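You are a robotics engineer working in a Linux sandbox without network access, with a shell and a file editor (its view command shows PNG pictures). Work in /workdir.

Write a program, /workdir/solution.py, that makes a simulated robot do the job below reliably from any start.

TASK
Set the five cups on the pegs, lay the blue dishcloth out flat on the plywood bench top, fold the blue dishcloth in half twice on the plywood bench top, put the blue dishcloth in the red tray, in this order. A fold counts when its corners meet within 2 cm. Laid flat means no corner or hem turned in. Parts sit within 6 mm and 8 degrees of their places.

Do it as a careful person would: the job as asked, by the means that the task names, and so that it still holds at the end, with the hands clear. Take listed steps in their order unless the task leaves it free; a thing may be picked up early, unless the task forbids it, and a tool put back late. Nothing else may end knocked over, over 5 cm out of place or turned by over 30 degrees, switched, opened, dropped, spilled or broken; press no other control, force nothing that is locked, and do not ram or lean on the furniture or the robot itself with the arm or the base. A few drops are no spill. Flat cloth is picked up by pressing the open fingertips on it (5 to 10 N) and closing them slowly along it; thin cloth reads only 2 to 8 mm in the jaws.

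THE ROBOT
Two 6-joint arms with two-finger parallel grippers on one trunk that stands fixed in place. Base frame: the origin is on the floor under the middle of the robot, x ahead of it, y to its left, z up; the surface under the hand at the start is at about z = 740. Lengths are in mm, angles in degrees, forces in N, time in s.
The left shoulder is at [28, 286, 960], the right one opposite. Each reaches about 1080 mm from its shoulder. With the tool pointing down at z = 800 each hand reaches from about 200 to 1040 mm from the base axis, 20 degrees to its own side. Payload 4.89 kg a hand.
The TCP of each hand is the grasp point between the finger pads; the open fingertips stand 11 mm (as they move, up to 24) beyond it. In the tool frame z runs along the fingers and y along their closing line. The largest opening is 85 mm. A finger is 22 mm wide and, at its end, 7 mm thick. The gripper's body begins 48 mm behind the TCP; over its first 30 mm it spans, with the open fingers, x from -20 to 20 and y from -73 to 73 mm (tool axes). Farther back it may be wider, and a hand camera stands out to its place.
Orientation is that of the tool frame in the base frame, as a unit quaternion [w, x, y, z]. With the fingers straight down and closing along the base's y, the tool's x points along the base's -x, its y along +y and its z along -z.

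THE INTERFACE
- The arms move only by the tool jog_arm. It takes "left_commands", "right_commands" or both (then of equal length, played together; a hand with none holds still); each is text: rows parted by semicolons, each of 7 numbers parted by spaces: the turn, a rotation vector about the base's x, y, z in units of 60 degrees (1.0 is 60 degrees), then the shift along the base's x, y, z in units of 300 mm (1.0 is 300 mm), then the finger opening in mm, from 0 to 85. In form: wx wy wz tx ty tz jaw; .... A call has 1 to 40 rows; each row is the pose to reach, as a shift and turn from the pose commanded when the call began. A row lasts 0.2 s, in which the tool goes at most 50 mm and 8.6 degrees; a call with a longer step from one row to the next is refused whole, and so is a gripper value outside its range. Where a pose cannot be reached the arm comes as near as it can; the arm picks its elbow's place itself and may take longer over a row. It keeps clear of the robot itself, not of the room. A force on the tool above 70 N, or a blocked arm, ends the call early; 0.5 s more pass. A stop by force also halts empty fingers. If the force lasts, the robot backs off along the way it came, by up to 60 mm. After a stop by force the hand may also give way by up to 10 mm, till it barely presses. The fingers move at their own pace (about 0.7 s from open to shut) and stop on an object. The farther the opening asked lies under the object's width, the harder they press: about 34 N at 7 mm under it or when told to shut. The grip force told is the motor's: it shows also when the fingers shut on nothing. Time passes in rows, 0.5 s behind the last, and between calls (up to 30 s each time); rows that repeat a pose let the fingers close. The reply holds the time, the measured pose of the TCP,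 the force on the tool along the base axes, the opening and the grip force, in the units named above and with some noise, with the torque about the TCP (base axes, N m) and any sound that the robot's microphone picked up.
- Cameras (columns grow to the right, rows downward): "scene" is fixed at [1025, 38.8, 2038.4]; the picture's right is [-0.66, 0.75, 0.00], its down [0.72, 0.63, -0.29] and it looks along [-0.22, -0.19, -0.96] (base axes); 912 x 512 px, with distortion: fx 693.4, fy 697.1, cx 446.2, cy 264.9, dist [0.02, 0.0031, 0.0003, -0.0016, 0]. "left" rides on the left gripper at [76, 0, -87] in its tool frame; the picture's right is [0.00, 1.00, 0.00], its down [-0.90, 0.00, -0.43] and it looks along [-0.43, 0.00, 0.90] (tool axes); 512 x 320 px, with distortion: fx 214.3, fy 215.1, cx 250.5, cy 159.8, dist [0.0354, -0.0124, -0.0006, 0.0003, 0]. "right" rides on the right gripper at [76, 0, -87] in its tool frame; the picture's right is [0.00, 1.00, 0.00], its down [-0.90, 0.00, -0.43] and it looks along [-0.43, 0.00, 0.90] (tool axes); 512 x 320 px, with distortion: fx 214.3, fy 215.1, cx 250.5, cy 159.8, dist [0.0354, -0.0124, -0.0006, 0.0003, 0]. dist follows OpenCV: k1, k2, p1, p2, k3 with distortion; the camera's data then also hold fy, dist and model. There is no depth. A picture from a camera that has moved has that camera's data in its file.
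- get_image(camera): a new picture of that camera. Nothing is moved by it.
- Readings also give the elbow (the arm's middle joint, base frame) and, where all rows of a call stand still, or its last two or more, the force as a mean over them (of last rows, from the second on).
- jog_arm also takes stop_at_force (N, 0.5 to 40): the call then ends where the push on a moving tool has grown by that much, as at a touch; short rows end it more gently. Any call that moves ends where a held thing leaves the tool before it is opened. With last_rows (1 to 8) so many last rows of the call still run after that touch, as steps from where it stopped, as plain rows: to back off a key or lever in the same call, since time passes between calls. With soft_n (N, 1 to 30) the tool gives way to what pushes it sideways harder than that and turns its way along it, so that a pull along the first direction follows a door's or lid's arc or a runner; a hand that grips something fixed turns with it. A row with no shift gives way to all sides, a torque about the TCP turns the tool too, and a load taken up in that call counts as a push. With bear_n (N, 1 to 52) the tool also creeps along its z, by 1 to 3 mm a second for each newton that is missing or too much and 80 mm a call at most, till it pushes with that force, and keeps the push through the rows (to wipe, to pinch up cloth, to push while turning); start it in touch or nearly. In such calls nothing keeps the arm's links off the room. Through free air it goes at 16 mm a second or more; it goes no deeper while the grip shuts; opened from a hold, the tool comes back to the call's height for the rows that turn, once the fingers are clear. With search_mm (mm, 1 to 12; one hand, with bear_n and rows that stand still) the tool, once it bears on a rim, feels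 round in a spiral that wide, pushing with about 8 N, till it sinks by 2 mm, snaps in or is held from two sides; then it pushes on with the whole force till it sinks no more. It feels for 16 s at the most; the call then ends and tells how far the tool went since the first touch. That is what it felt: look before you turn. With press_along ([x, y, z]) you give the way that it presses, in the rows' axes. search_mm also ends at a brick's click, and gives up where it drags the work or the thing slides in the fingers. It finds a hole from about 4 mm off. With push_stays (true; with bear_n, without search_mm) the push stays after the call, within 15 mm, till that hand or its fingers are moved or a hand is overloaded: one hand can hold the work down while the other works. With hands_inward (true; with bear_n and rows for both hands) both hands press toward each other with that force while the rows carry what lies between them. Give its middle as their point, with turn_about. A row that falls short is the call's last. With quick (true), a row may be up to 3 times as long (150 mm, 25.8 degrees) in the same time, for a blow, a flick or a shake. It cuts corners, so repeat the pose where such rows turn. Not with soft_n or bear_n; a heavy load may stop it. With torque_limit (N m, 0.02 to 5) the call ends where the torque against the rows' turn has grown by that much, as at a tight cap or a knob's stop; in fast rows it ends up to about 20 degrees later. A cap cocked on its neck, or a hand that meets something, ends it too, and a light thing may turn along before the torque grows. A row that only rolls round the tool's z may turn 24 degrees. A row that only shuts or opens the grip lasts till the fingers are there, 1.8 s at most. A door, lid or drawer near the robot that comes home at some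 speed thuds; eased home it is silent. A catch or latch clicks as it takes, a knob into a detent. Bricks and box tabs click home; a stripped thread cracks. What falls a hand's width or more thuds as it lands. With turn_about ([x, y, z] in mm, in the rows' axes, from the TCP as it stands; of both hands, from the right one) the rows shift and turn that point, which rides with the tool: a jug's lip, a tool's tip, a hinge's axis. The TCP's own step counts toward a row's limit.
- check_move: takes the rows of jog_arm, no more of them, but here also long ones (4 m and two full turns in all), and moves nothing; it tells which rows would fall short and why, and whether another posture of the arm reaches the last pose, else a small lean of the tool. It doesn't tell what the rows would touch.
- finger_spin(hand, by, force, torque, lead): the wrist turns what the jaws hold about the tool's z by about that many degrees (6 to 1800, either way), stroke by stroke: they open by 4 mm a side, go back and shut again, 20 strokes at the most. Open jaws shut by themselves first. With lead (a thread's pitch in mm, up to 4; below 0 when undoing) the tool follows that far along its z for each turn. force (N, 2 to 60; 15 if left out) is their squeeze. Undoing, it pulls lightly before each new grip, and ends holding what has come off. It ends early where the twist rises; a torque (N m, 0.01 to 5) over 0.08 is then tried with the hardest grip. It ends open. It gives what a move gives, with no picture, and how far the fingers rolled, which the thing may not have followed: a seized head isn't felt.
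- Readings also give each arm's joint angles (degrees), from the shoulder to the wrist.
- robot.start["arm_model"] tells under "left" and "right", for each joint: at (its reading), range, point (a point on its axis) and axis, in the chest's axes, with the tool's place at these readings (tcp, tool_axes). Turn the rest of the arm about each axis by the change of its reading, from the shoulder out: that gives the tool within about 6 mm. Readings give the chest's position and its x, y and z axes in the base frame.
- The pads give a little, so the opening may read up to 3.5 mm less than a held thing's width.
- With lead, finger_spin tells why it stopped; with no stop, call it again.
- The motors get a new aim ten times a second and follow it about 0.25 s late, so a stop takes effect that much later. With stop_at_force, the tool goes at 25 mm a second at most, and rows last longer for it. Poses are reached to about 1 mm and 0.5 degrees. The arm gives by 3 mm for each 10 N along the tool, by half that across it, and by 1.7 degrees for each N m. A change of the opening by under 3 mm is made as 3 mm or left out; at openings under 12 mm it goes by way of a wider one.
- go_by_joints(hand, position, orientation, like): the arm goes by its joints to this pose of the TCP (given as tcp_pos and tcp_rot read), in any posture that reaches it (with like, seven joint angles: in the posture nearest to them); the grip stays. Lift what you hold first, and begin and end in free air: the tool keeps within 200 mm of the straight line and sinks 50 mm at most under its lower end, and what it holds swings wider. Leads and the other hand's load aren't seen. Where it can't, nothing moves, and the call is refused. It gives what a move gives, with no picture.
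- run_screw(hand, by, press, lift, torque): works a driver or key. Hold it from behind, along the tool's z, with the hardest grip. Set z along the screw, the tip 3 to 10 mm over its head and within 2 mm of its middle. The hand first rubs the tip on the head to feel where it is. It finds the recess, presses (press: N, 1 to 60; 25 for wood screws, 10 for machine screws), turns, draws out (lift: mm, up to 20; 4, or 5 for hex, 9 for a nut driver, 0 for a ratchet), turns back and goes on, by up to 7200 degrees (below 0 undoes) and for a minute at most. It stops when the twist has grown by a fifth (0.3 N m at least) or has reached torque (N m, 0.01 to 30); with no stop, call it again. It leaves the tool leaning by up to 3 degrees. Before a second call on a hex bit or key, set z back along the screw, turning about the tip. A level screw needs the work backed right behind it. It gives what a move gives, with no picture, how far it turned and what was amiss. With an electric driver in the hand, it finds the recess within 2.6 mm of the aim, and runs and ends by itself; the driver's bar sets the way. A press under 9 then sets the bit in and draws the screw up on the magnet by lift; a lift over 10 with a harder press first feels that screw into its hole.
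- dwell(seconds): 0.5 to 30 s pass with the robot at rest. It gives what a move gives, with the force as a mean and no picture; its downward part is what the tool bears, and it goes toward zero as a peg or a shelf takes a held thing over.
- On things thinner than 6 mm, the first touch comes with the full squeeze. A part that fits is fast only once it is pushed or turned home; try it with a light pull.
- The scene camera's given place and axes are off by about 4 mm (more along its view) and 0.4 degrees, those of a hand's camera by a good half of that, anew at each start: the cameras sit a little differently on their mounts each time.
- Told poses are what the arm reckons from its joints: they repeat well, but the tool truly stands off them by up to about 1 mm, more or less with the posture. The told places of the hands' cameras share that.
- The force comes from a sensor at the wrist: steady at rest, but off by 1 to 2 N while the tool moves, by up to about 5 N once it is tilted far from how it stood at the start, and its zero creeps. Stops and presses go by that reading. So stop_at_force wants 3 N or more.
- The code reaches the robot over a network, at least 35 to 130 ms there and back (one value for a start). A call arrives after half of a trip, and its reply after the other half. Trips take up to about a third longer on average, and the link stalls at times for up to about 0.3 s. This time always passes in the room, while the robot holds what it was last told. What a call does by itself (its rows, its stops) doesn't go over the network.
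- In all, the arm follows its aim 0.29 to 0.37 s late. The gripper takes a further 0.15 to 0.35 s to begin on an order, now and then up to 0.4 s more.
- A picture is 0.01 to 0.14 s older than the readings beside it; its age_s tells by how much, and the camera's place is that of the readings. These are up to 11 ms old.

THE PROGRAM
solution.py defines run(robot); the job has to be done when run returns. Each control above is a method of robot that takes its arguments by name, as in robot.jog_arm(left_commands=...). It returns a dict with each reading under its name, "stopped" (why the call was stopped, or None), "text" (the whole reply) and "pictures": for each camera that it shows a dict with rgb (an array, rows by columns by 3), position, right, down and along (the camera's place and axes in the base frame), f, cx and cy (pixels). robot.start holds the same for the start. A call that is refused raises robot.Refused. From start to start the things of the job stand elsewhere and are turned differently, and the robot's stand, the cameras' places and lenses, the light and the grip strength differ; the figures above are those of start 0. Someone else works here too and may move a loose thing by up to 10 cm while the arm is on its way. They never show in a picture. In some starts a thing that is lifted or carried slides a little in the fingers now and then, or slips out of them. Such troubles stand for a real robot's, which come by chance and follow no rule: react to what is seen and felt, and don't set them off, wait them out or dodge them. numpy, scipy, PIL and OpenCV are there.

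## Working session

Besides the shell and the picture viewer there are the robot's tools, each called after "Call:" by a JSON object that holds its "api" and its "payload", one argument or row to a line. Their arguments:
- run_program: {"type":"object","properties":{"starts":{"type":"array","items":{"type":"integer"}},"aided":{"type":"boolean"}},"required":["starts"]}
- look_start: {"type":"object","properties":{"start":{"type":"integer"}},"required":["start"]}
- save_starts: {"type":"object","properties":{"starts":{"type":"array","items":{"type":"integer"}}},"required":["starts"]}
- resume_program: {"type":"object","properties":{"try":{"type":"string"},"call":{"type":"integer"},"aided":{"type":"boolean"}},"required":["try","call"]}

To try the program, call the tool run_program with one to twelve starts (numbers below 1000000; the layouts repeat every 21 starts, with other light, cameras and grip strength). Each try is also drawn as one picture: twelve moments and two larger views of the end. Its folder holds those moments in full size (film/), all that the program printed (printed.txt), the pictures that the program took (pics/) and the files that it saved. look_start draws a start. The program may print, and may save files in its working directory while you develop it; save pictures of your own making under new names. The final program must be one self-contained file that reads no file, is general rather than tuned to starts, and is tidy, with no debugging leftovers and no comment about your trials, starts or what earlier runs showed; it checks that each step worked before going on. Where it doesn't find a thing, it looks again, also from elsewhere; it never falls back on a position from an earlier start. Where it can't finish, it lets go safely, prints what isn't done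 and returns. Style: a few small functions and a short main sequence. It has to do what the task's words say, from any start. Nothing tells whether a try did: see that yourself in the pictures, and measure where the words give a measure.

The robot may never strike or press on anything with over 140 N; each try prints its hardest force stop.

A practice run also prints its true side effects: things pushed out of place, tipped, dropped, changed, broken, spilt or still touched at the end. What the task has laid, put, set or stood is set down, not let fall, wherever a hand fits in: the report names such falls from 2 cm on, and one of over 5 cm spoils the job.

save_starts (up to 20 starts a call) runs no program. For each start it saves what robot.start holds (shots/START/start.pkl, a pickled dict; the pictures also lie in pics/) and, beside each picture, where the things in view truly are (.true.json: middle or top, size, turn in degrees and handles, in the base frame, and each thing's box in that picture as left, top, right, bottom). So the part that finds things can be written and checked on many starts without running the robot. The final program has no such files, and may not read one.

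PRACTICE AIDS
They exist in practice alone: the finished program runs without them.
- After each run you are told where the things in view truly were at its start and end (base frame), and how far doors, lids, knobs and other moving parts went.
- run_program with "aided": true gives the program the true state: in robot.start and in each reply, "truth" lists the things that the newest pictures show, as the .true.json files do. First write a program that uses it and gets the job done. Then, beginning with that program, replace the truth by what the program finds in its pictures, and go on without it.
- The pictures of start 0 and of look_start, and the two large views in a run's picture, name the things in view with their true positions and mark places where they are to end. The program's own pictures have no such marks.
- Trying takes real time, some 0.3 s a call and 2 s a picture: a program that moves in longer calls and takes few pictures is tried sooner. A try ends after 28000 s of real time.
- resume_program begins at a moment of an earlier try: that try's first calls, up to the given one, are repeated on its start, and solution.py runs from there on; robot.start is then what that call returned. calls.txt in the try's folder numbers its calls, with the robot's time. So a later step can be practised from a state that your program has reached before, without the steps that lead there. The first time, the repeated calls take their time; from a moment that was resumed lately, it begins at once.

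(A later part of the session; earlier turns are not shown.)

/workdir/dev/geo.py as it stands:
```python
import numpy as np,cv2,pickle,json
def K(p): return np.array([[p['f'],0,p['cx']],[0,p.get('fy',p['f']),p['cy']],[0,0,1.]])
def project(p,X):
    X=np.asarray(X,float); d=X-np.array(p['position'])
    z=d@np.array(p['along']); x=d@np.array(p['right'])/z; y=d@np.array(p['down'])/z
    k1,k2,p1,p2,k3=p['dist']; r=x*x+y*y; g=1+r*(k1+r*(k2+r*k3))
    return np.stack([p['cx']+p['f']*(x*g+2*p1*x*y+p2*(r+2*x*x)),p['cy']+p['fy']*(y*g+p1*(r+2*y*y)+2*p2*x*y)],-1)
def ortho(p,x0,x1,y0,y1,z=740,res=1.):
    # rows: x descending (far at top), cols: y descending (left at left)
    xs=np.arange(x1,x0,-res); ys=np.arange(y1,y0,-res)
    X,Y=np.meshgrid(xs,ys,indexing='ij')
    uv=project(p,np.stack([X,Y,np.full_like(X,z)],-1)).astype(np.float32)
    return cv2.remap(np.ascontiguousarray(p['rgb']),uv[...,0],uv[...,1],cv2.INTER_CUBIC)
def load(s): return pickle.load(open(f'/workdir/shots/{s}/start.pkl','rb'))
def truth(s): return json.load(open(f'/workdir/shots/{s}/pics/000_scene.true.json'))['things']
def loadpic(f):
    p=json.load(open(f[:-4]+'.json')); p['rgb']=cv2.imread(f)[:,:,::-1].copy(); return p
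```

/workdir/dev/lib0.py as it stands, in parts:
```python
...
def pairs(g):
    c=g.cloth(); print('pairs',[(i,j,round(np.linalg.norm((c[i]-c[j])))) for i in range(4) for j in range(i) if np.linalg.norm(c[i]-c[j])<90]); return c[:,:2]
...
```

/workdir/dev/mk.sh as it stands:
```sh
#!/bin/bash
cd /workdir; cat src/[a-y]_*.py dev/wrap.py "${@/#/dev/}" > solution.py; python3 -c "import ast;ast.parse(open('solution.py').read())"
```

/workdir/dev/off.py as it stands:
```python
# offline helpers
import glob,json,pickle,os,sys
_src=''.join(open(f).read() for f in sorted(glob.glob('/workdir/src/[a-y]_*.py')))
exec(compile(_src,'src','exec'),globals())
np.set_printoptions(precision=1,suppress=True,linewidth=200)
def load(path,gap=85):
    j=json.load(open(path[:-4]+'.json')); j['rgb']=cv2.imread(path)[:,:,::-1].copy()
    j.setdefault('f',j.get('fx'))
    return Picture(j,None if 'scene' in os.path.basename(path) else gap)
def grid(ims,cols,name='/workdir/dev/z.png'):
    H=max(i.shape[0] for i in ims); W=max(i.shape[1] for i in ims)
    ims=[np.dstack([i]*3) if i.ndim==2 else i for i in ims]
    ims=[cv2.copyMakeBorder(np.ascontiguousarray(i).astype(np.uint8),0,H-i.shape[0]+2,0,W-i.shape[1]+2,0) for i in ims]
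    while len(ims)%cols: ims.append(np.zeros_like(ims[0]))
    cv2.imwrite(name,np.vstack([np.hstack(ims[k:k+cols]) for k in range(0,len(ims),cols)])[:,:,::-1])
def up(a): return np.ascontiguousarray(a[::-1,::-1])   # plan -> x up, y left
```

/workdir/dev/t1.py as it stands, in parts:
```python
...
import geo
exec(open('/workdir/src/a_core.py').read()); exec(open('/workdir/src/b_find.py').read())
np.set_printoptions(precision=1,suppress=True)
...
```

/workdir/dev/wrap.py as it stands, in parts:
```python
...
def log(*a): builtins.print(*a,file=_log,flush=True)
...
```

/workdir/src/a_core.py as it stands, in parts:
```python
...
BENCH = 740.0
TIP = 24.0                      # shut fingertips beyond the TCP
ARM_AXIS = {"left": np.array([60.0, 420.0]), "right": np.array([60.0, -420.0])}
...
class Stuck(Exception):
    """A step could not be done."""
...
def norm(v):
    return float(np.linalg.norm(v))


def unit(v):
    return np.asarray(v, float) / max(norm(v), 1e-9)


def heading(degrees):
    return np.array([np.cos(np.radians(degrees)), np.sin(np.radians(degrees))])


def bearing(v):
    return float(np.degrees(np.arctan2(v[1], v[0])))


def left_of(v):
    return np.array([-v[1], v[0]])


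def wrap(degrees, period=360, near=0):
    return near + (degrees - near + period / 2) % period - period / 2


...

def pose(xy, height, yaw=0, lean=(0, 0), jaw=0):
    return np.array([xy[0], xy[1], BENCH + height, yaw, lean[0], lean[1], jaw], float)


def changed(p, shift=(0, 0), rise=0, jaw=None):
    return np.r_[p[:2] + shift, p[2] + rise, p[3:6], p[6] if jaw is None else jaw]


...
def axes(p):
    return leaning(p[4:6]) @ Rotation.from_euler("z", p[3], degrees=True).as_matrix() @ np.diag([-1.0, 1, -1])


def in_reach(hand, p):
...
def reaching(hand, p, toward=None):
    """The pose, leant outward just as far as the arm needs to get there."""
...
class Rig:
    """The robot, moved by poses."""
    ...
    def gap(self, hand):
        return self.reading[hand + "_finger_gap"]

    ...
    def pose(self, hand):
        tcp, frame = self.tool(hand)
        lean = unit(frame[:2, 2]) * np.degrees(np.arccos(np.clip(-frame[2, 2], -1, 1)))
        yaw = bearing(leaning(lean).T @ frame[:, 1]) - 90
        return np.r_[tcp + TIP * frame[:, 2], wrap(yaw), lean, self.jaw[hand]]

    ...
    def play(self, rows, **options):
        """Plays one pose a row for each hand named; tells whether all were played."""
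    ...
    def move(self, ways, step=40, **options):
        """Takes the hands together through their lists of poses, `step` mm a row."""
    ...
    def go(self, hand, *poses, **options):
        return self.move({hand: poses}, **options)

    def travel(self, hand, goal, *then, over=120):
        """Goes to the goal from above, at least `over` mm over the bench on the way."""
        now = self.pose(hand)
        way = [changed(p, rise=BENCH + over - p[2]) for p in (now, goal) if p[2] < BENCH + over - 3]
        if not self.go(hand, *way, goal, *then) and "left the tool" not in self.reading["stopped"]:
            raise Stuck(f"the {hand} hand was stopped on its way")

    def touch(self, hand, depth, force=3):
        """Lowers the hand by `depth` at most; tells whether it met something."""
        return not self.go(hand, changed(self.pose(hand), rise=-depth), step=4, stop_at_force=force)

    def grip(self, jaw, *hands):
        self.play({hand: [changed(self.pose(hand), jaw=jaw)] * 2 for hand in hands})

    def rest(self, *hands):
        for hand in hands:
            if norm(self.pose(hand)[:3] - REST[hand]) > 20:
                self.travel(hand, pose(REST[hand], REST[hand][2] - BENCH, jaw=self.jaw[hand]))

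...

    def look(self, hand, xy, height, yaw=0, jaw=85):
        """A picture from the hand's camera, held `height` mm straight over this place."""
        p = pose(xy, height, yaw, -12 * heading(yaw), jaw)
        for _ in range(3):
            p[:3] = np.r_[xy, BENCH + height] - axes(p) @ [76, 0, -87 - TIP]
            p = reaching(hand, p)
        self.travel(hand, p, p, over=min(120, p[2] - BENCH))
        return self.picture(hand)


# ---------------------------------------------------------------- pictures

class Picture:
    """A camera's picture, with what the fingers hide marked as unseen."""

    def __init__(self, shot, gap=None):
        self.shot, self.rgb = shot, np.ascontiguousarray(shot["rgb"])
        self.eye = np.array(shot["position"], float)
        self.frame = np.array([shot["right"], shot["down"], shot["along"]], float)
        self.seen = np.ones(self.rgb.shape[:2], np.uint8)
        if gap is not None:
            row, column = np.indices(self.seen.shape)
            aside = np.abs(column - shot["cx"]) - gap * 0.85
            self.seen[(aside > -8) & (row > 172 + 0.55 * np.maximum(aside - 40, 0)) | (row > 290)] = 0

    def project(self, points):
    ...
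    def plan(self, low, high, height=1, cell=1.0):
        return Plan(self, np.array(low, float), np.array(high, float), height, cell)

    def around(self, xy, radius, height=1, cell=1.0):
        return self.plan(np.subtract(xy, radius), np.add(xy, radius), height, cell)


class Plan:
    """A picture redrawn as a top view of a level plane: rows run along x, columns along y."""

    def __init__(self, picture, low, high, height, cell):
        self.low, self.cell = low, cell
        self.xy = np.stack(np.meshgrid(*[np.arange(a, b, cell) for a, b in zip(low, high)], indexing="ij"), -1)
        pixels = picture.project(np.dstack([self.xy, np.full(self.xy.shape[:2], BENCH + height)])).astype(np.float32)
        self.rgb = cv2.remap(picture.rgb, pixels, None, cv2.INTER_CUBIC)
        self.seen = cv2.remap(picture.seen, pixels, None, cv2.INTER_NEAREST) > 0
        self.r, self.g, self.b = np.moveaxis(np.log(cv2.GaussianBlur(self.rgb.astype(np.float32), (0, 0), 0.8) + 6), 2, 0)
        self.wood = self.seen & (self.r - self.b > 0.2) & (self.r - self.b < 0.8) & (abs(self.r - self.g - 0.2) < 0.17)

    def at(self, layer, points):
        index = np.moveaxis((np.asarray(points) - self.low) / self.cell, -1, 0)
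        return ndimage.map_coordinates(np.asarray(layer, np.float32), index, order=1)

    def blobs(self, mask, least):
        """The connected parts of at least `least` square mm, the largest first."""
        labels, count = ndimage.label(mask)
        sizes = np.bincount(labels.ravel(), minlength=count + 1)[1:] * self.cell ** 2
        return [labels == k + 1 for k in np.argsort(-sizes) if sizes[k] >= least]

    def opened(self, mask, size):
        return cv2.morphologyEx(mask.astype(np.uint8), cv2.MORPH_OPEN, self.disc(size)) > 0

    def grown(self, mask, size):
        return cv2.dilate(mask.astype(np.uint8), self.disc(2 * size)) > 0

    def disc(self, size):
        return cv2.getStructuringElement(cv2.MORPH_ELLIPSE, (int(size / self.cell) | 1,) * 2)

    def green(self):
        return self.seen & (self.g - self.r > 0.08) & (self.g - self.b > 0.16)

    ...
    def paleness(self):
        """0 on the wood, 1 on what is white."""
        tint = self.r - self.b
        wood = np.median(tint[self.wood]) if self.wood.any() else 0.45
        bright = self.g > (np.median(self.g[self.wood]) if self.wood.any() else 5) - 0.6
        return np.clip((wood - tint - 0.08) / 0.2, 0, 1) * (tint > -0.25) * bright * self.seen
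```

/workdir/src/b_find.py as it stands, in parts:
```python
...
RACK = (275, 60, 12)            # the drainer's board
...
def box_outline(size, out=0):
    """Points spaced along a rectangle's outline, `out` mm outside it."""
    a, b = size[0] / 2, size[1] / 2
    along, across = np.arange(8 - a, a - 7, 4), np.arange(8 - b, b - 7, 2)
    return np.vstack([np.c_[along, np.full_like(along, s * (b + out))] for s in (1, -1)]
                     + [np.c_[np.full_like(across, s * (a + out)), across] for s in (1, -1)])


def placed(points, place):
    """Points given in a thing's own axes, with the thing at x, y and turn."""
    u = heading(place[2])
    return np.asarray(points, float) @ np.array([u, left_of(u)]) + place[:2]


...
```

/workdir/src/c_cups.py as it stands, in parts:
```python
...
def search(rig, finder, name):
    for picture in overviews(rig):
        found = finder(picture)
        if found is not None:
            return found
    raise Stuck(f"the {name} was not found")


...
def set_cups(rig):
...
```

View /workdir/dev/z.png

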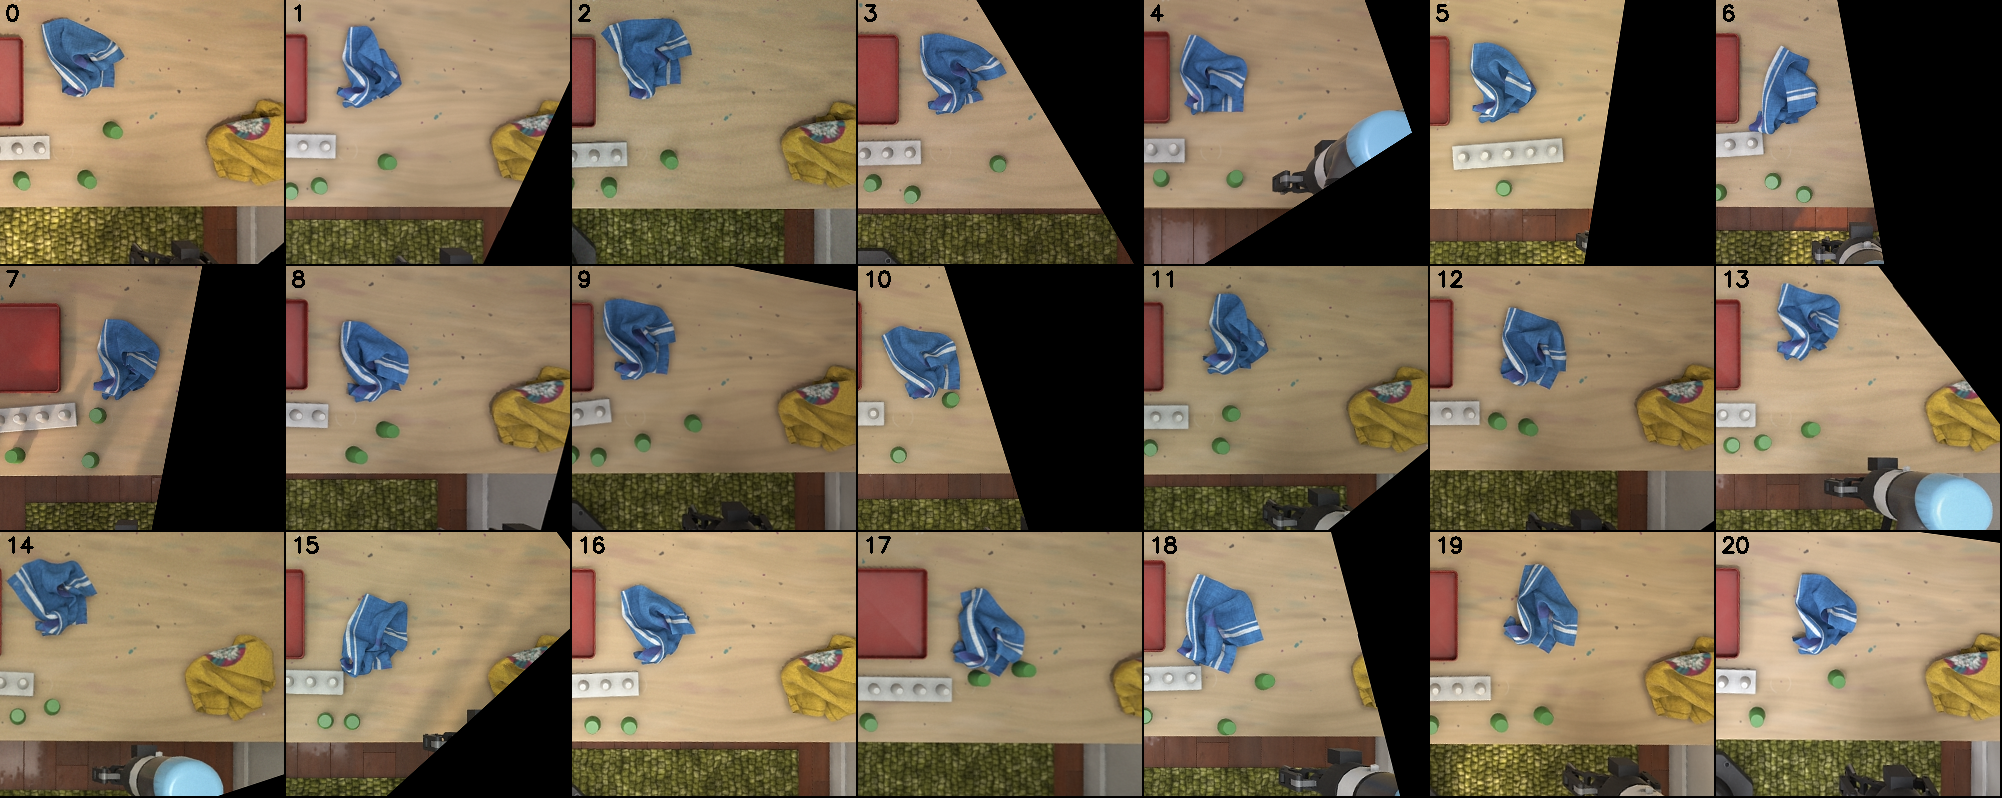

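```bash
cd /workdir && python3 - <<'E'
s=open('src/a_core.py').read()
a=s.index('    def look(self'); b=s.index('# ---------------------------------------------------------------- pictures')
s=s[:a]+'''    def look(self, hand, xy, height, yaw=0, jaw=85):
        """A picture of this place from `height` mm over it, or aslant where the arm is too short for that."""
        p = pose(xy, 0, yaw, -12 * heading(yaw), jaw)
        stand_off = axes(p).T @ [0, 0, height] - [76, 0, -87 - TIP]
        for _ in range(50):
            p[:3] = np.r_[xy, BENCH] + axes(p) @ stand_off
            if in_reach(hand, p):
                break
            p[4:6] += unit(xy - ARM_AXIS[hand])
        self.travel(hand, p, p, over=min(120, p[2] - BENCH))
        return self.picture(hand)


'''+s[b:]
s=s.replace('''        return Plan(self, np.array(low, float), np.array(high, float), height, cell)
''','''        return Plan([self], low, high, height, cell)
''')
a=s.index('class Plan:'); b=s.index('        self.r, self.g, self.b =')
s=s[:a]+'''class Plan:
    """Pictures redrawn as one top view of a level plane: rows run along x, columns along y."""

    def __init__(self, pictures, low, high, height=1, cell=1.0):
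        self.low, self.cell = np.array(low, float), cell
        self.xy = np.stack(np.meshgrid(*[np.arange(a, b, cell) for a, b in zip(low, high)], indexing="ij"), -1)
        points = np.dstack([self.xy, np.full(self.xy.shape[:2], BENCH + height)])
        self.rgb, nearest = np.zeros(points.shape, np.uint8), np.full(points.shape[:2], np.inf)
        for picture in pictures:
            pixels = picture.project(points).astype(np.float32)
            away = np.linalg.norm(points - picture.eye, axis=-1)
            better = (cv2.remap(picture.seen, pixels, None, cv2.INTER_NEAREST) > 0) & (away < nearest)
            self.rgb[better], nearest[better] = cv2.remap(picture.rgb, pixels, None, cv2.INTER_CUBIC)[better], away[better]
        self.seen = np.isfinite(nearest)
'''+s[b:]
s=s.replace('''    def disc(self''','''    def closed(self, mask, size):
        return cv2.morphologyEx(mask.astype(np.uint8), cv2.MORPH_CLOSE, self.disc(size)) > 0

    def disc(self''')
s=s.replace("self.seen[(aside > -8) & (row > 172 + 0.55 * np.maximum(aside - 40, 0)) | (row > 290)] = 0",
"self.seen[(aside > -8) & (row > 172 + 0.55 * np.maximum(aside - 40, 0)) | (row > 290)] = 0\n        self.seen[:2] = self.seen[:, :2] = self.seen[:, -2:] = 0")
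open('src/a_core.py','w').write(s)
E
cat > src/d_see.py <<'E'


# ---------------------------------------------------------------- seeing the cloth

class Cloth:
    """The dishcloth as a plan shows it."""

    def __init__(self, plan):
        self.plan = plan
        coloured = plan.opened(plan.seen & (plan.b - plan.r > 0.04) & (plan.b - plan.g > 0.06) & (plan.b > 3.3), 2)
        pale = (plan.paleness() > 0.5) & ~plan.green()
        parts = plan.blobs(plan.opened(coloured | pale & plan.closed(coloured, 40), 5), 1500)
        deep_blue = (plan.b - plan.r > 0.6) & (plan.g - plan.r > 0.3)
        self.mask = max(parts, key=lambda part: (part & deep_blue).sum(), default=np.zeros_like(pale))
        self.found = (self.mask & deep_blue).sum() * plan.cell ** 2 > 800
        if self.found:
            self.mask = ndimage.binary_fill_holes(plan.closed(self.mask, 5))
            self.white = self.mask & (plan.g > np.median(plan.g[self.mask]) + 0.15) & (plan.b - plan.r < 0.4)
            self.points = plan.xy[self.mask]
            self.middle, self.area = self.points.mean(0), len(self.points) * plan.cell ** 2
            self.cut = plan.xy[self.mask & plan.grown(~plan.seen, 6)]

    def farthest(self, direction):
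        return self.points[np.argmax(self.points @ direction)]

    def stripe_ends(self):
        """The two ends of the longest white stripe in view."""
        stripes = self.plan.blobs(self.plan.closed(self.white, 10), 150)
        hulls = [cv2.convexHull(self.plan.xy[stripe].astype(np.float32))[:, 0] for stripe in stripes]
        return max(((a, b) for hull in hulls for a in hull for b in hull), key=lambda ends: norm(ends[0] - ends[1]), default=None)


def cloth_place(picture):
    cloth = Cloth(picture.plan((480, -860), (1190, 340), 5, 3))
    return cloth.middle if cloth.found else None


def survey(rig, xy=None, height=300):
    """The whole cloth, seen by the right hand from as many places as that takes."""
    for _ in range(3):
        xy = search(rig, cloth_place, "dishcloth") if xy is None else xy
        pictures, aim = [], xy
        for _ in range(4):
            pictures.append(rig.look("right", aim, height))
            cloth = Cloth(Plan(pictures, xy - 330, xy + 330, 3, 1.5))
            if not cloth.found:
                break
            if not len(cloth.cut):
                return cloth
            aim = max(cloth.cut, key=lambda point: min(norm(point - picture.eye[:2]) for picture in pictures))
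            aim = (aim + 2 * np.median(cloth.cut[np.linalg.norm(cloth.cut - aim, axis=1) < 200], axis=0)) / 3
        xy = None
    raise Stuck("the dishcloth could not be seen whole")
E
cd dev; cat >> off.py <<'E'
def drawn(c,pts=(),C=None,scale=1):
    pl=c.plan; im=pl.rgb.copy()
    if c.found:
        im[c.mask&~(cv2.erode(c.mask.astype(np.uint8),np.ones((3,3)))>0)]=(255,255,0)
    im=up(im); im=cv2.resize(im,None,fx=scale,fy=scale,interpolation=cv2.INTER_AREA)
    def ix(q): i=((np.array(pl.xy.shape[:2])-1)-(np.array(q[:2])-pl.low)/pl.cell)*scale; return int(i[1]),int(i[0])
    for q in pts: cv2.circle(im,ix(q),4,(0,255,0),1)
    for k,q in enumerate(C if C is not None else []): cv2.circle(im,ix(q),2,(255,0,0),-1); cv2.putText(im,str(k),ix(q),0,0.5,(255,0,0),1)
    return im
E
cat > z.py <<'E'
from off import *
import geo
ims=[]
for s in range(0,40,2):
    p=Picture(geo.load(s)['pictures']['scene']); m=cloth_place(p)
    c=Cloth(p.around(m,170,3,1.5)); ims.append(drawn(c,c.stripe_ends()))
for f in ['011_start14/pics/120_right','011_start14/pics/116_right','030_start14/pics/186_right']+[g[8:-4] for g in sorted(glob.glob('../runs/031_start17/pics/*right.png'))[-2:-1]]:
    p=load('../runs/'+f+'.png'); m=cloth_place(p); c=Cloth(p.around(m,170,3,1.5)); ims.append(drawn(c,c.stripe_ends()))
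grid(ims,8)
E
python3 z.py
```

```text
(no output)
```

View /workdir/dev/z.png

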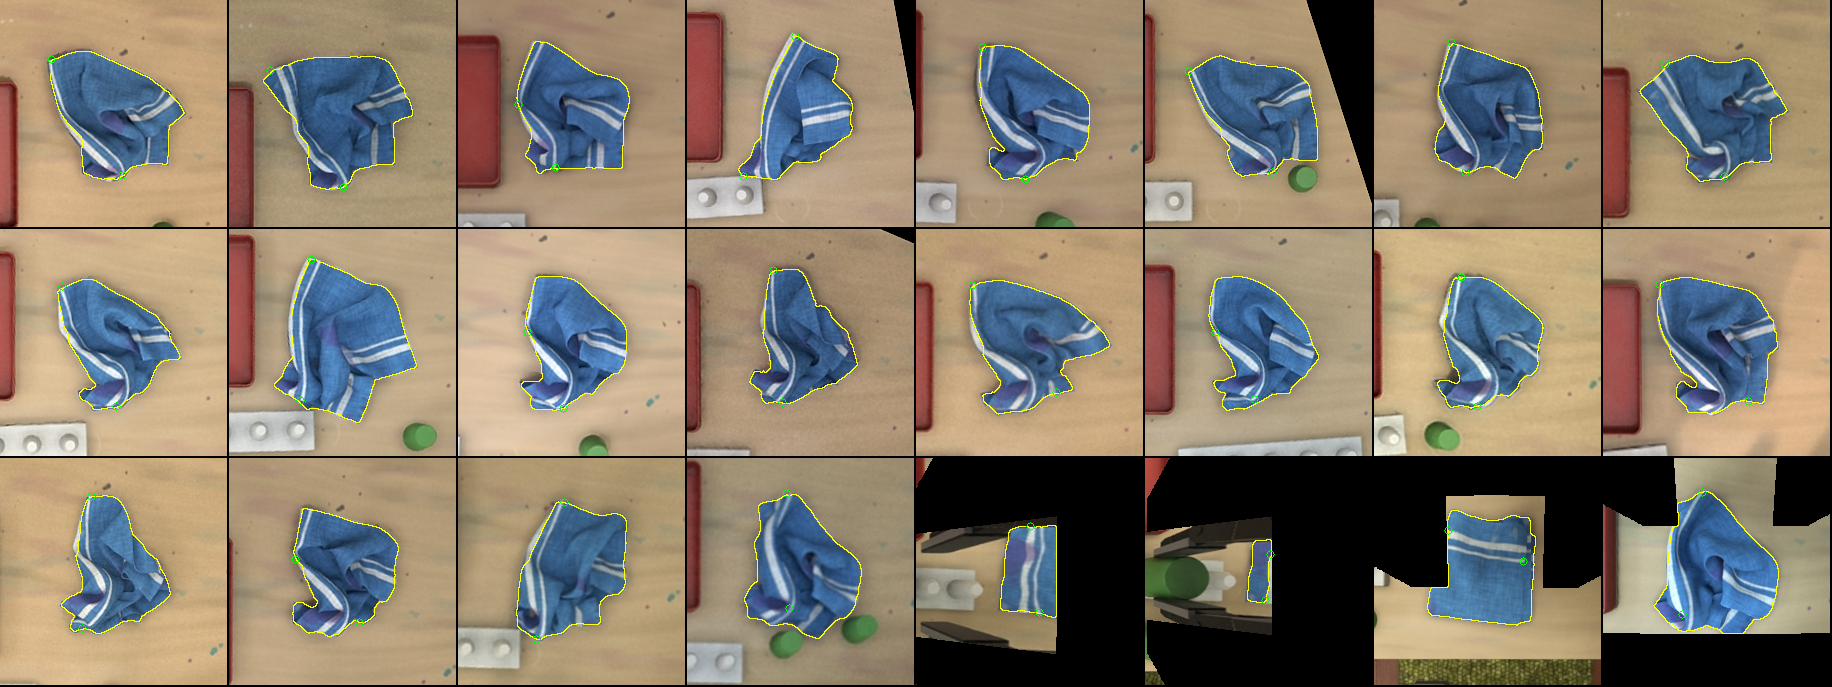

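```bash
cd /workdir && python3 - <<'E'
s=open('src/d_see.py').read()
a=s.index('    def stripe_ends'); b=s.index('def cloth_place')
s=s[:a]+'''    def ends(self, side):
        """The outline's two corners on this side: the left and the right one, as seen from there."""
        return [self.farthest(side + sign * left_of(side)) for sign in (-1, 1)]

    def striped_side(self):
        """The side on which the longest white stripe lies."""
        stripes = self.plan.blobs(self.plan.closed(self.white, 10), 150)
        if not stripes:
            return TO_ROBOT
        points = max((self.plan.xy[stripe] for stripe in stripes), key=lambda points: points.var(0).sum())
        across = np.linalg.eigh(np.cov(points.T))[1][:, 0]
        return across * np.sign((points.mean(0) - self.middle) @ across)


'''+s[b:]
s=s.replace('''class Cloth:''','''TO_ROBOT = np.array([-1.0, 0])


class Cloth:''')
open('src/d_see.py','w').write(s)
s=open('src/a_core.py').read()
s=s.replace('''def pose(xy, height''','''def turned(points, degrees):
    u = heading(degrees)
    return np.asarray(points, float) @ np.array([u, left_of(u)])


def pose(xy, height''')
open('src/a_core.py','w').write(s)
s=open('src/b_find.py').read()
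s=s.replace('''    u = heading(place[2])
    return np.asarray(points, float) @ np.array([u, left_of(u)]) + place[:2]''','''    return turned(points, place[2]) + place[:2]''')
open('src/b_find.py','w').write(s)
E
cat > src/e_handle.py <<'E'


# ---------------------------------------------------------------- handling the cloth

HANDS = ("left", "right")
INWARD = {"left": -45, "right": 45}     # where the fingers point when they hold the near corners
DOWN = [0, 0, -1]


def slide(rig, at, yaw, *way):
    """Presses the open right hand lightly on the cloth and takes it through the (place, yaw) pairs."""
    rig.travel("right", pose(at, 65, yaw, jaw=70), pose(at, 15, yaw, jaw=70), over=90)
    rig.touch("right", 35)
    height = rig.pose("right")[2] - BENCH
    rig.go("right", *[pose(xy, height, yaw, jaw=70) for xy, yaw in way], step=12, bear_n=4, press_along=DOWN)
    rig.go("right", changed(rig.pose("right"), rise=30), changed(rig.pose("right"), rise=80), step=25)


def pinch(rig, hand, xy):
    """Pinches up the cloth at this place; tells whether some is held."""
    p = reaching(hand, pose(xy, 0, 90, jaw=40), np.array([0, -1.0]) if hand == "left" else None)
    rig.travel(hand, changed(p, rise=80), changed(p, rise=16))
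    rig.touch(hand, 30)
    p = rig.pose(hand)
    rig.play({hand: [changed(p, jaw=jaw) for jaw in (40, 40, 20, 0, 0)]}, bear_n=7, press_along=DOWN)
    rig.go(hand, changed(rig.pose(hand), rise=12), step=6)
    return rig.gap(hand) > 1


def slanted(xy, height, azimuth, tilt, jaw=0, side=1):
    """A pose with one finger over the other, pointing along the azimuth."""
    return pose(xy, height, azimuth - 90 * side, tilt * heading(azimuth), jaw)


def nip(rig, grips):
    """Takes cloth that overhangs the bench's edge by its faces. For each hand: place, azimuth."""
    def stages(*steps):
        return {hand: [slanted(xy - back * heading(azimuth), height, azimuth, tilt, jaw, 1 if hand == "right" else -1)
                       for back, height, tilt, jaw in steps] for hand, (xy, azimuth) in grips.items()}

    for hand, (above,) in stages((36, 100, 35, 54)).items():
        rig.travel(hand, above, over=100)
    rig.move(stages((34, 30, 48, 54), (28, -3, 55, 54)), step=25)
    rig.move(stages((-12, -3, 55, 54)), step=12)
    rig.move(stages((-12, 0, 55, 40), (-6, 3, 55, 24), (0, 4, 55, 12), (0, 4, 55, 0), (0, 4, 55, 0)))
    rig.grip(0, *grips)
    return all(rig.gap(hand) > 0.6 for hand in grips)


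def left_reach(y, height):
    """How far out the left hand gets at this y."""
    return next((x for x in range(900, 600, -5)
                 if in_reach("left", pose((x, y), height, 0, 50 * unit(np.array([x, y]) - ARM_AXIS["left"])))), 600)


def stage_heap(rig, lane, cloth, side):
    """Slides the cloth to the bench's edge, with this side toward the robot."""
    left, right = cloth.ends(side)
    turn = wrap(90 - bearing(left - right))
    points = turned(cloth.points - cloth.middle, turn)
    goal = np.array([lane.edge + 15 - points[:, 0].min(), lane.left - points[:, 1].max()])
    clear = np.array([max(cloth.middle[0], goal[0]), lane.left - 145])
    slide(rig, cloth.middle, -turn / 2, (clear, -turn / 2), (clear, turn / 2), (goal, turn / 2))
    return goal


def draw_over_edge(rig, lane, corners):
    """Hangs the cloth from two pinches before the bench and draws it over the edge onto the top."""
    if not all(pinch(rig, hand, xy) for hand, xy in zip(HANDS, corners)):
        return False
    span = norm(corners[0] - corners[1])

    def at(x, height):
        return {hand: pose((x, lane.left - 25 - k * span), height, 90, (0, -20 * (1 - k))) for k, hand in enumerate(HANDS)}

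    def through(*places, step=25):
        stages = [at(*place) for place in places]
        return rig.move({hand: [stage[hand] for stage in stages] for hand in HANDS}, step=step)

    through((corners[0][0], 120), (lane.edge - 60, 260))
    rig.go("right", changed(rig.pose("right"), (0, span - 300)), step=3, stop_at_force=3)
    span = rig.pose("left")[1] - rig.pose("right")[1] - 8
    through((lane.edge - 70, 250), (lane.edge - 70, 50))
    rig.robot.dwell(seconds=1.5)
    far = min(left_reach(lane.left - 25, 50), lane.edge + 290)
    through((lane.edge + 40, 50), (far - 40, 50), (far, 45), step=15)
    rig.grip(45, *HANDS)
    rig.move({hand: [changed(rig.pose(hand), rise=70)] for hand in HANDS})
    return True
E
cat > dev/m2.py <<'E'
class Lane:
    def __init__(s,rack): s.edge=583; s.left=placed(box_outline(RACK),rack)[:,1].min()-22
def show(c,name,pts=(),C=None):
    pl=c.plan; im=pl.rgb.copy()
    im[c.mask&~(cv2.erode(c.mask.astype(np.uint8),np.ones((3,3)))>0)]=(255,255,0)
    def ix(q): i=(np.array(q[:2])-pl.low)/pl.cell; return int(i[1]),int(i[0])
    for q in pts: cv2.circle(im,ix(q),4,(0,255,0),1)
    for k,q in enumerate(C if C is not None else []): cv2.circle(im,ix(q),2,(255,0,0),-1)
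    j,i=ix(c.middle); r=int(210/pl.cell); im=cv2.copyMakeBorder(im,r,r,r,r,0)[i:i+2*r,j:j+2*r]
    show.n=getattr(show,'n',0)+1; im=cv2.resize(np.ascontiguousarray(im[::-1,::-1,::-1]),(280,280),interpolation=cv2.INTER_AREA); cv2.putText(im,name,(3,14),0,0.45,(255,255,255),1)
    cv2.imwrite(f'v{show.n:02d}.png',im)
@dev
def run(robot):
    rig=Rig(robot); rack=set_cups(rig); lane=Lane(rack); robot.verbose=True; rig.rest('right')
    def S(c,name,pts=()): show(c,name+' %.2f'%robot.cloth['lies_open'],pts,robot.cloth['own_corners'])
    cloth=survey(rig); side=cloth.striped_side(); S(cloth,'heap',cloth.ends(side))
    xy=stage_heap(rig,lane,cloth,side)
    cloth=survey(rig,xy,260); ends=[p+14*unit(cloth.middle-p) for p in cloth.ends(TO_ROBOT)]; S(cloth,'staged',ends)
    rig.rest('right')
    log(draw_over_edge(rig,lane,ends)); rig.rest('left')
    cloth=survey(rig,np.array([700,lane.left-140])); S(cloth,'drawn')
    at=np.array([cloth.farthest([1,0])[0]-70,cloth.middle[1]]); d=max(40,900-cloth.farthest([1,0])[0])
    slide(rig,at,0,(at+[d,0],0))
    cloth=survey(rig,cloth.middle+[d-20,0]); S(cloth,'slid',cloth.ends(TO_ROBOT))
E
cat > dev/v.py <<'E'
# v.py RUN [cols] : montage of the saved views, one start a row
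import sys,glob,cv2,numpy as np
run=sys.argv[1]; first=int(sys.argv[2]) if len(sys.argv)>2 else 0; last=int(sys.argv[3]) if len(sys.argv)>3 else 99; rows=[]
only=sys.argv[4].split(',') if len(sys.argv)>4 else None
for d in sorted(glob.glob(f'/workdir/runs/{run}_*')):
    if only and d.split('start')[-1] not in only: continue
    ims=[cv2.imread(f) for f in sorted(glob.glob(d+'/v[0-9]*.png'))][first:last]
    if not ims: continue
    cv2.putText(ims[0],d.split('start')[-1],(3,272),0,0.7,(0,0,255),2)
    for k in range(0,len(ims),7): rows.append(np.hstack(ims[k:k+7]))
W=max(r.shape[1] for r in rows)
if W<=980 and len(rows)>2:
    rows=[cv2.copyMakeBorder(r,0,0,0,W-r.shape[1]+4,0) for r in rows]; n=max(1,2000//(W+4)); rows=[np.hstack(rows[k:k+n]) for k in range(0,len(rows),n)]; W=max(r.shape[1] for r in rows)
cv2.imwrite('/workdir/dev/z.png',np.vstack([cv2.copyMakeBorder(r,0,2,0,W-r.shape[1],0) for r in rows]))
E
dev/mk.sh m2.py
```

```text
(no output)
```

Call:
{"api": "run_program", "payload": {
  "starts": [0,1,6,17],
  "aided": true
}}

```text
start 0: the program ran to its end; ended at 229 s after 105 calls; force stops 0; side effects: none; picture: runs/032_start0/film.png
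truly, at the start (base frame, mm): cup drainer middle [729.0, -135.0, 761.0], turned -89.0 degrees; green dosing cup middle [644.0, 54.0, 760.0], turned 39.0 degrees; green dosing cup middle [629.0, -21.0, 760.0], turned 103.0 degrees; green dosing cup middle [772.0, -428.0, 760.0], turned -113.0 degrees; green dosing cup middle [648.0, -202.0, 760.0], turned -86.0 degrees; green dosing cup middle [651.0, -364.0, 760.0], turned 156.0 degrees; blue dishcloth middle [942.0, -350.0, 757.0], its own corners [[910.0, -305.0, 741.0], [880.0, -431.0, 754.0], [956.0, -463.0, 741.0], [1032.0, -296.0, 741.0]], 32% lying open; plywood bench top top [888.0, -336.0, 740.0], turned -90.0 degrees; cloth tray top [896.0, -95.0, 744.0], turned -90.0 degrees; white squeeze bottle middle [748.0, 90.0, 778.0], turned -82.0 degrees; purple tip cap middle [663.0, 187.0, 748.0], turned -180.0 degrees; pink nozzle middle [728.0, 177.0, 757.0], turned -180.0 degrees; black tip cap middle [663.0, 242.0, 748.0], turned -180.0 degrees; white nozzle middle [728.0, 239.0, 757.0], turned 180.0 degrees; purple squeeze bottle middle [838.0, 90.0, 778.0], turned -101.0 degrees; white tip cap middle [663.0, 297.0, 748.0], turned -180.0 degrees
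truly, at the end (base frame, mm): cup drainer middle [728.0, -135.0, 761.0], turned -89.0 degrees; green dosing cup middle [724.0, -24.0, 772.0], turned 107.0 degrees; green dosing cup middle [725.0, -80.0, 772.0], turned -165.0 degrees; green dosing cup middle [729.0, -244.0, 772.0], turned -22.0 degrees; green dosing cup middle [727.0, -135.0, 772.0], turned 5.0 degrees; green dosing cup middle [727.0, -190.0, 772.0], turned -104.0 degrees; blue dishcloth middle [805.0, -438.0, 745.0], its own corners [[862.0, -473.0, 758.0], [667.0, -485.0, 750.0], [669.0, -310.0, 741.0], [878.0, -326.0, 743.0]], 62% lying open; plywood bench top top [888.0, -336.0, 740.0], turned -90.0 degrees; cloth tray top [896.0, -95.0, 744.0], turned -90.0 degrees; black tip cap middle [663.0, 242.0, 748.0], turned -180.0 degrees; purple tip cap middle [663.0, 187.0, 748.0], turned -180.0 degrees; white tip cap middle [663.0, 297.0, 748.0], turned -180.0 degrees; pink tip cap middle [663.0, 352.0, 748.0], turned -180.0 degrees; white nozzle middle [728.0, 239.0, 757.0], turned 180.0 degrees; pink nozzle middle [728.0, 177.0, 757.0], turned -180.0 degrees; black nozzle middle [728.0, 301.0, 757.0], turned 180.0 degrees

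start 1: the program ran to its end; ended at 226 s after 107 calls; force stops 0; side effects: none; picture: runs/032_start1/film.png
truly, at the start (base frame, mm): cup drainer middle [732.0, -141.0, 761.0], turned -91.0 degrees; green dosing cup middle [632.0, -237.0, 760.0], turned 62.0 degrees; green dosing cup middle [636.0, 16.0, 760.0], turned -167.0 degrees; green dosing cup middle [619.0, -165.0, 760.0], turned -178.0 degrees; green dosing cup middle [692.0, -405.0, 760.0], turned -137.0 degrees; green dosing cup middle [652.0, -95.0, 760.0], turned 81.0 degrees; blue dishcloth middle [907.0, -357.0, 760.0], its own corners [[879.0, -286.0, 741.0], [855.0, -410.0, 754.0], [874.0, -400.0, 772.0], [1010.0, -342.0, 741.0]], 24% lying open; cloth tray top [896.0, -95.0, 744.0], turned -90.0 degrees; white squeeze bottle middle [748.0, 90.0, 778.0], turned -82.0 degrees; purple tip cap middle [663.0, 187.0, 748.0], turned 180.0 degrees; pink nozzle middle [728.0, 177.0, 757.0], turned 180.0 degrees; purple squeeze bottle middle [838.0, 90.0, 778.0], turned -101.0 degrees; black tip cap middle [663.0, 242.0, 748.0], turned 180.0 degrees; white nozzle middle [728.0, 239.0, 757.0], turned 180.0 degrees; white tip cap middle [663.0, 297.0, 748.0], turned 180.0 degrees; black nozzle middle [728.0, 301.0, 757.0], turned 180.0 degrees
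truly, at the end (base frame, mm): cup drainer middle [732.0, -141.0, 761.0], turned -91.0 degrees; green dosing cup middle [733.0, -196.0, 772.0], turned 151.0 degrees; green dosing cup middle [735.0, -31.0, 772.0], turned -77.0 degrees; green dosing cup middle [734.0, -141.0, 772.0], turned -47.0 degrees; green dosing cup middle [733.0, -252.0, 772.0], turned -48.0 degrees; green dosing cup middle [735.0, -86.0, 772.0], turned 151.0 degrees; blue dishcloth middle [801.0, -438.0, 742.0], its own corners [[920.0, -603.0, 741.0], [638.0, -561.0, 741.0], [674.0, -276.0, 741.0], [887.0, -329.0, 750.0]], 92% lying open; plywood bench top top [888.0, -337.0, 740.0], turned -90.0 degrees; cloth tray top [896.0, -95.0, 744.0], turned -90.0 degrees; black tip cap middle [663.0, 242.0, 748.0], turned 180.0 degrees; purple tip cap middle [663.0, 187.0, 748.0], turned 180.0 degrees; white tip cap middle [663.0, 297.0, 748.0], turned 180.0 degrees; pink tip cap middle [663.0, 352.0, 748.0], turned 180.0 degrees; white nozzle middle [728.0, 239.0, 757.0], turned 180.0 degrees; yellow t-shirt middle [744.0, -785.0, 764.0], its own corners (two of the hem, then the upper outer ends) [[736.0, -755.0, 741.0], [725.0, -777.0, 741.0], [767.0, -834.0, 741.0], [663.0, -769.0, 747.0]], the middle of its top edge [805.0, -784.0, 750.0], 23% lying open; pink nozzle middle [728.0, 177.0, 757.0], turned 180.0 degrees

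start 6: the program ran to its end; ended at 204 s after 104 calls; force stops 0; side effects: none; picture: runs/032_start6/film.png
truly, at the start (base frame, mm): cup drainer middle [730.0, -128.0, 761.0], turned -86.0 degrees; green dosing cup middle [645.0, 11.0, 760.0], turned 175.0 degrees; green dosing cup middle [619.0, -70.0, 760.0], turned 177.0 degrees; green dosing cup middle [611.0, -367.0, 760.0], turned -148.0 degrees; green dosing cup middle [614.0, -153.0, 760.0], turned 132.0 degrees; green dosing cup middle [643.0, -289.0, 760.0], turned -144.0 degrees; blue dishcloth middle [845.0, -321.0, 760.0], its own corners [[820.0, -253.0, 741.0], [790.0, -352.0, 750.0], [810.0, -328.0, 780.0], [963.0, -328.0, 741.0]], 26% lying open; plywood bench top top [888.0, -336.0, 740.0], turned -90.0 degrees; cloth tray top [896.0, -95.0, 744.0], turned -90.0 degrees; white squeeze bottle middle [748.0, 90.0, 778.0], turned -82.0 degrees; purple tip cap middle [663.0, 187.0, 748.0], turned -180.0 degrees; pink nozzle middle [728.0, 177.0, 757.0], turned -180.0 degrees; purple squeeze bottle middle [838.0, 90.0, 778.0], turned -101.0 degrees; black tip cap middle [663.0, 242.0, 748.0], turned -180.0 degrees; white nozzle middle [728.0, 239.0, 757.0], turned 180.0 degrees; white tip cap middle [663.0, 297.0, 748.0], turned -180.0 degrees
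truly, at the end (base frame, mm): cup drainer middle [729.0, -128.0, 761.0], turned -86.0 degrees; green dosing cup middle [720.0, -17.0, 772.0], turned -92.0 degrees; green dosing cup middle [724.0, -73.0, 772.0], turned -119.0 degrees; green dosing cup middle [734.0, -238.0, 772.0], turned -54.0 degrees; green dosing cup middle [727.0, -128.0, 772.0], turned -133.0 degrees; green dosing cup middle [731.0, -183.0, 772.0], turned -61.0 degrees; blue dishcloth middle [810.0, -405.0, 751.0], its own corners [[734.0, -463.0, 741.0], [832.0, -456.0, 741.0], [839.0, -437.0, 752.0], [714.0, -284.0, 741.0]], 34% lying open; plywood bench top top [888.0, -336.0, 740.0], turned -90.0 degrees; cloth tray top [896.0, -95.0, 744.0], turned -90.0 degrees; black tip cap middle [663.0, 242.0, 748.0], turned -180.0 degrees; purple tip cap middle [663.0, 187.0, 748.0], turned -180.0 degrees; white tip cap middle [663.0, 297.0, 748.0], turned -180.0 degrees; pink tip cap middle [663.0, 352.0, 748.0], turned -180.0 degrees; white nozzle middle [728.0, 239.0, 757.0], turned 180.0 degrees; pink nozzle middle [728.0, 177.0, 757.0], turned -180.0 degrees; black nozzle middle [728.0, 301.0, 757.0], turned 180.0 degrees

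start 17: the program ran to its end; ended at 219 s after 106 calls; force stops 0; side effects: none; picture: runs/032_start17/film.png
truly, at the start (base frame, mm): cup drainer middle [712.0, -234.0, 761.0], turned -90.0 degrees; green dosing cup middle [666.0, 8.0, 760.0], turned 71.0 degrees; green dosing cup middle [619.0, -62.0, 760.0], turned 118.0 degrees; green dosing cup middle [762.0, -542.0, 760.0], turned -24.0 degrees; green dosing cup middle [630.0, -166.0, 760.0], turned 103.0 degrees; green dosing cup middle [739.0, -434.0, 760.0], turned 111.0 degrees; blue dishcloth middle [836.0, -450.0, 760.0], its own corners [[831.0, -387.0, 741.0], [745.0, -480.0, 762.0], [777.0, -519.0, 750.0], [950.0, -395.0, 741.0]], 29% lying open; plywood bench top top [888.0, -436.0, 740.0], turned -90.0 degrees; cloth tray top [896.0, -195.0, 744.0], turned -90.0 degrees; purple tip cap middle [663.0, 87.0, 748.0], turned -180.0 degrees; white squeeze bottle middle [748.0, -10.0, 778.0], turned -82.0 degrees; pink nozzle middle [728.0, 77.0, 757.0], turned -180.0 degrees; black tip cap middle [663.0, 142.0, 748.0], turned -180.0 degrees; white nozzle middle [728.0, 139.0, 757.0], turned 180.0 degrees; white tip cap middle [663.0, 197.0, 748.0], turned -180.0 degrees; black nozzle middle [728.0, 201.0, 757.0], turned 180.0 degrees
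truly, at the end (base frame, mm): cup drainer middle [711.0, -233.0, 761.0], turned -90.0 degrees; green dosing cup middle [709.0, -121.0, 772.0], turned 162.0 degrees; green dosing cup middle [708.0, -177.0, 772.0], turned 129.0 degrees; green dosing cup middle [708.0, -342.0, 772.0], turned 68.0 degrees; green dosing cup middle [709.0, -230.0, 772.0], turned -166.0 degrees; green dosing cup middle [709.0, -287.0, 772.0], turned -160.0 degrees; blue dishcloth middle [743.0, -535.0, 742.0], its own corners [[885.0, -566.0, 752.0], [600.0, -583.0, 745.0], [587.0, -412.0, 741.0], [878.0, -403.0, 747.0]], 79% lying open; plywood bench top top [888.0, -436.0, 740.0], turned -90.0 degrees; cloth tray top [896.0, -195.0, 744.0], turned -90.0 degrees; pink tip cap middle [663.0, 252.0, 748.0], turned -180.0 degrees; white tip cap middle [663.0, 197.0, 748.0], turned -180.0 degrees; red tray middle [896.0, -195.0, 752.0], turned -90.0 degrees; black tip cap middle [663.0, 142.0, 748.0], turned -180.0 degrees; purple tip cap middle [663.0, 87.0, 748.0], turned -180.0 degrees; black nozzle middle [728.0, 201.0, 757.0], turned 180.0 degrees; purple nozzle middle [728.0, 263.0, 757.0], turned -180.0 degrees
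```

```bash
cd /workdir && python3 dev/v.py 032; grep -h "real\|Error\|Stuck\|!!" runs/032*/log.txt | cut -c1-250
```

```text
real 227 robot 228.5
real 242 robot 226.1
real 221 robot 218.9
real 181 robot 204.2
```

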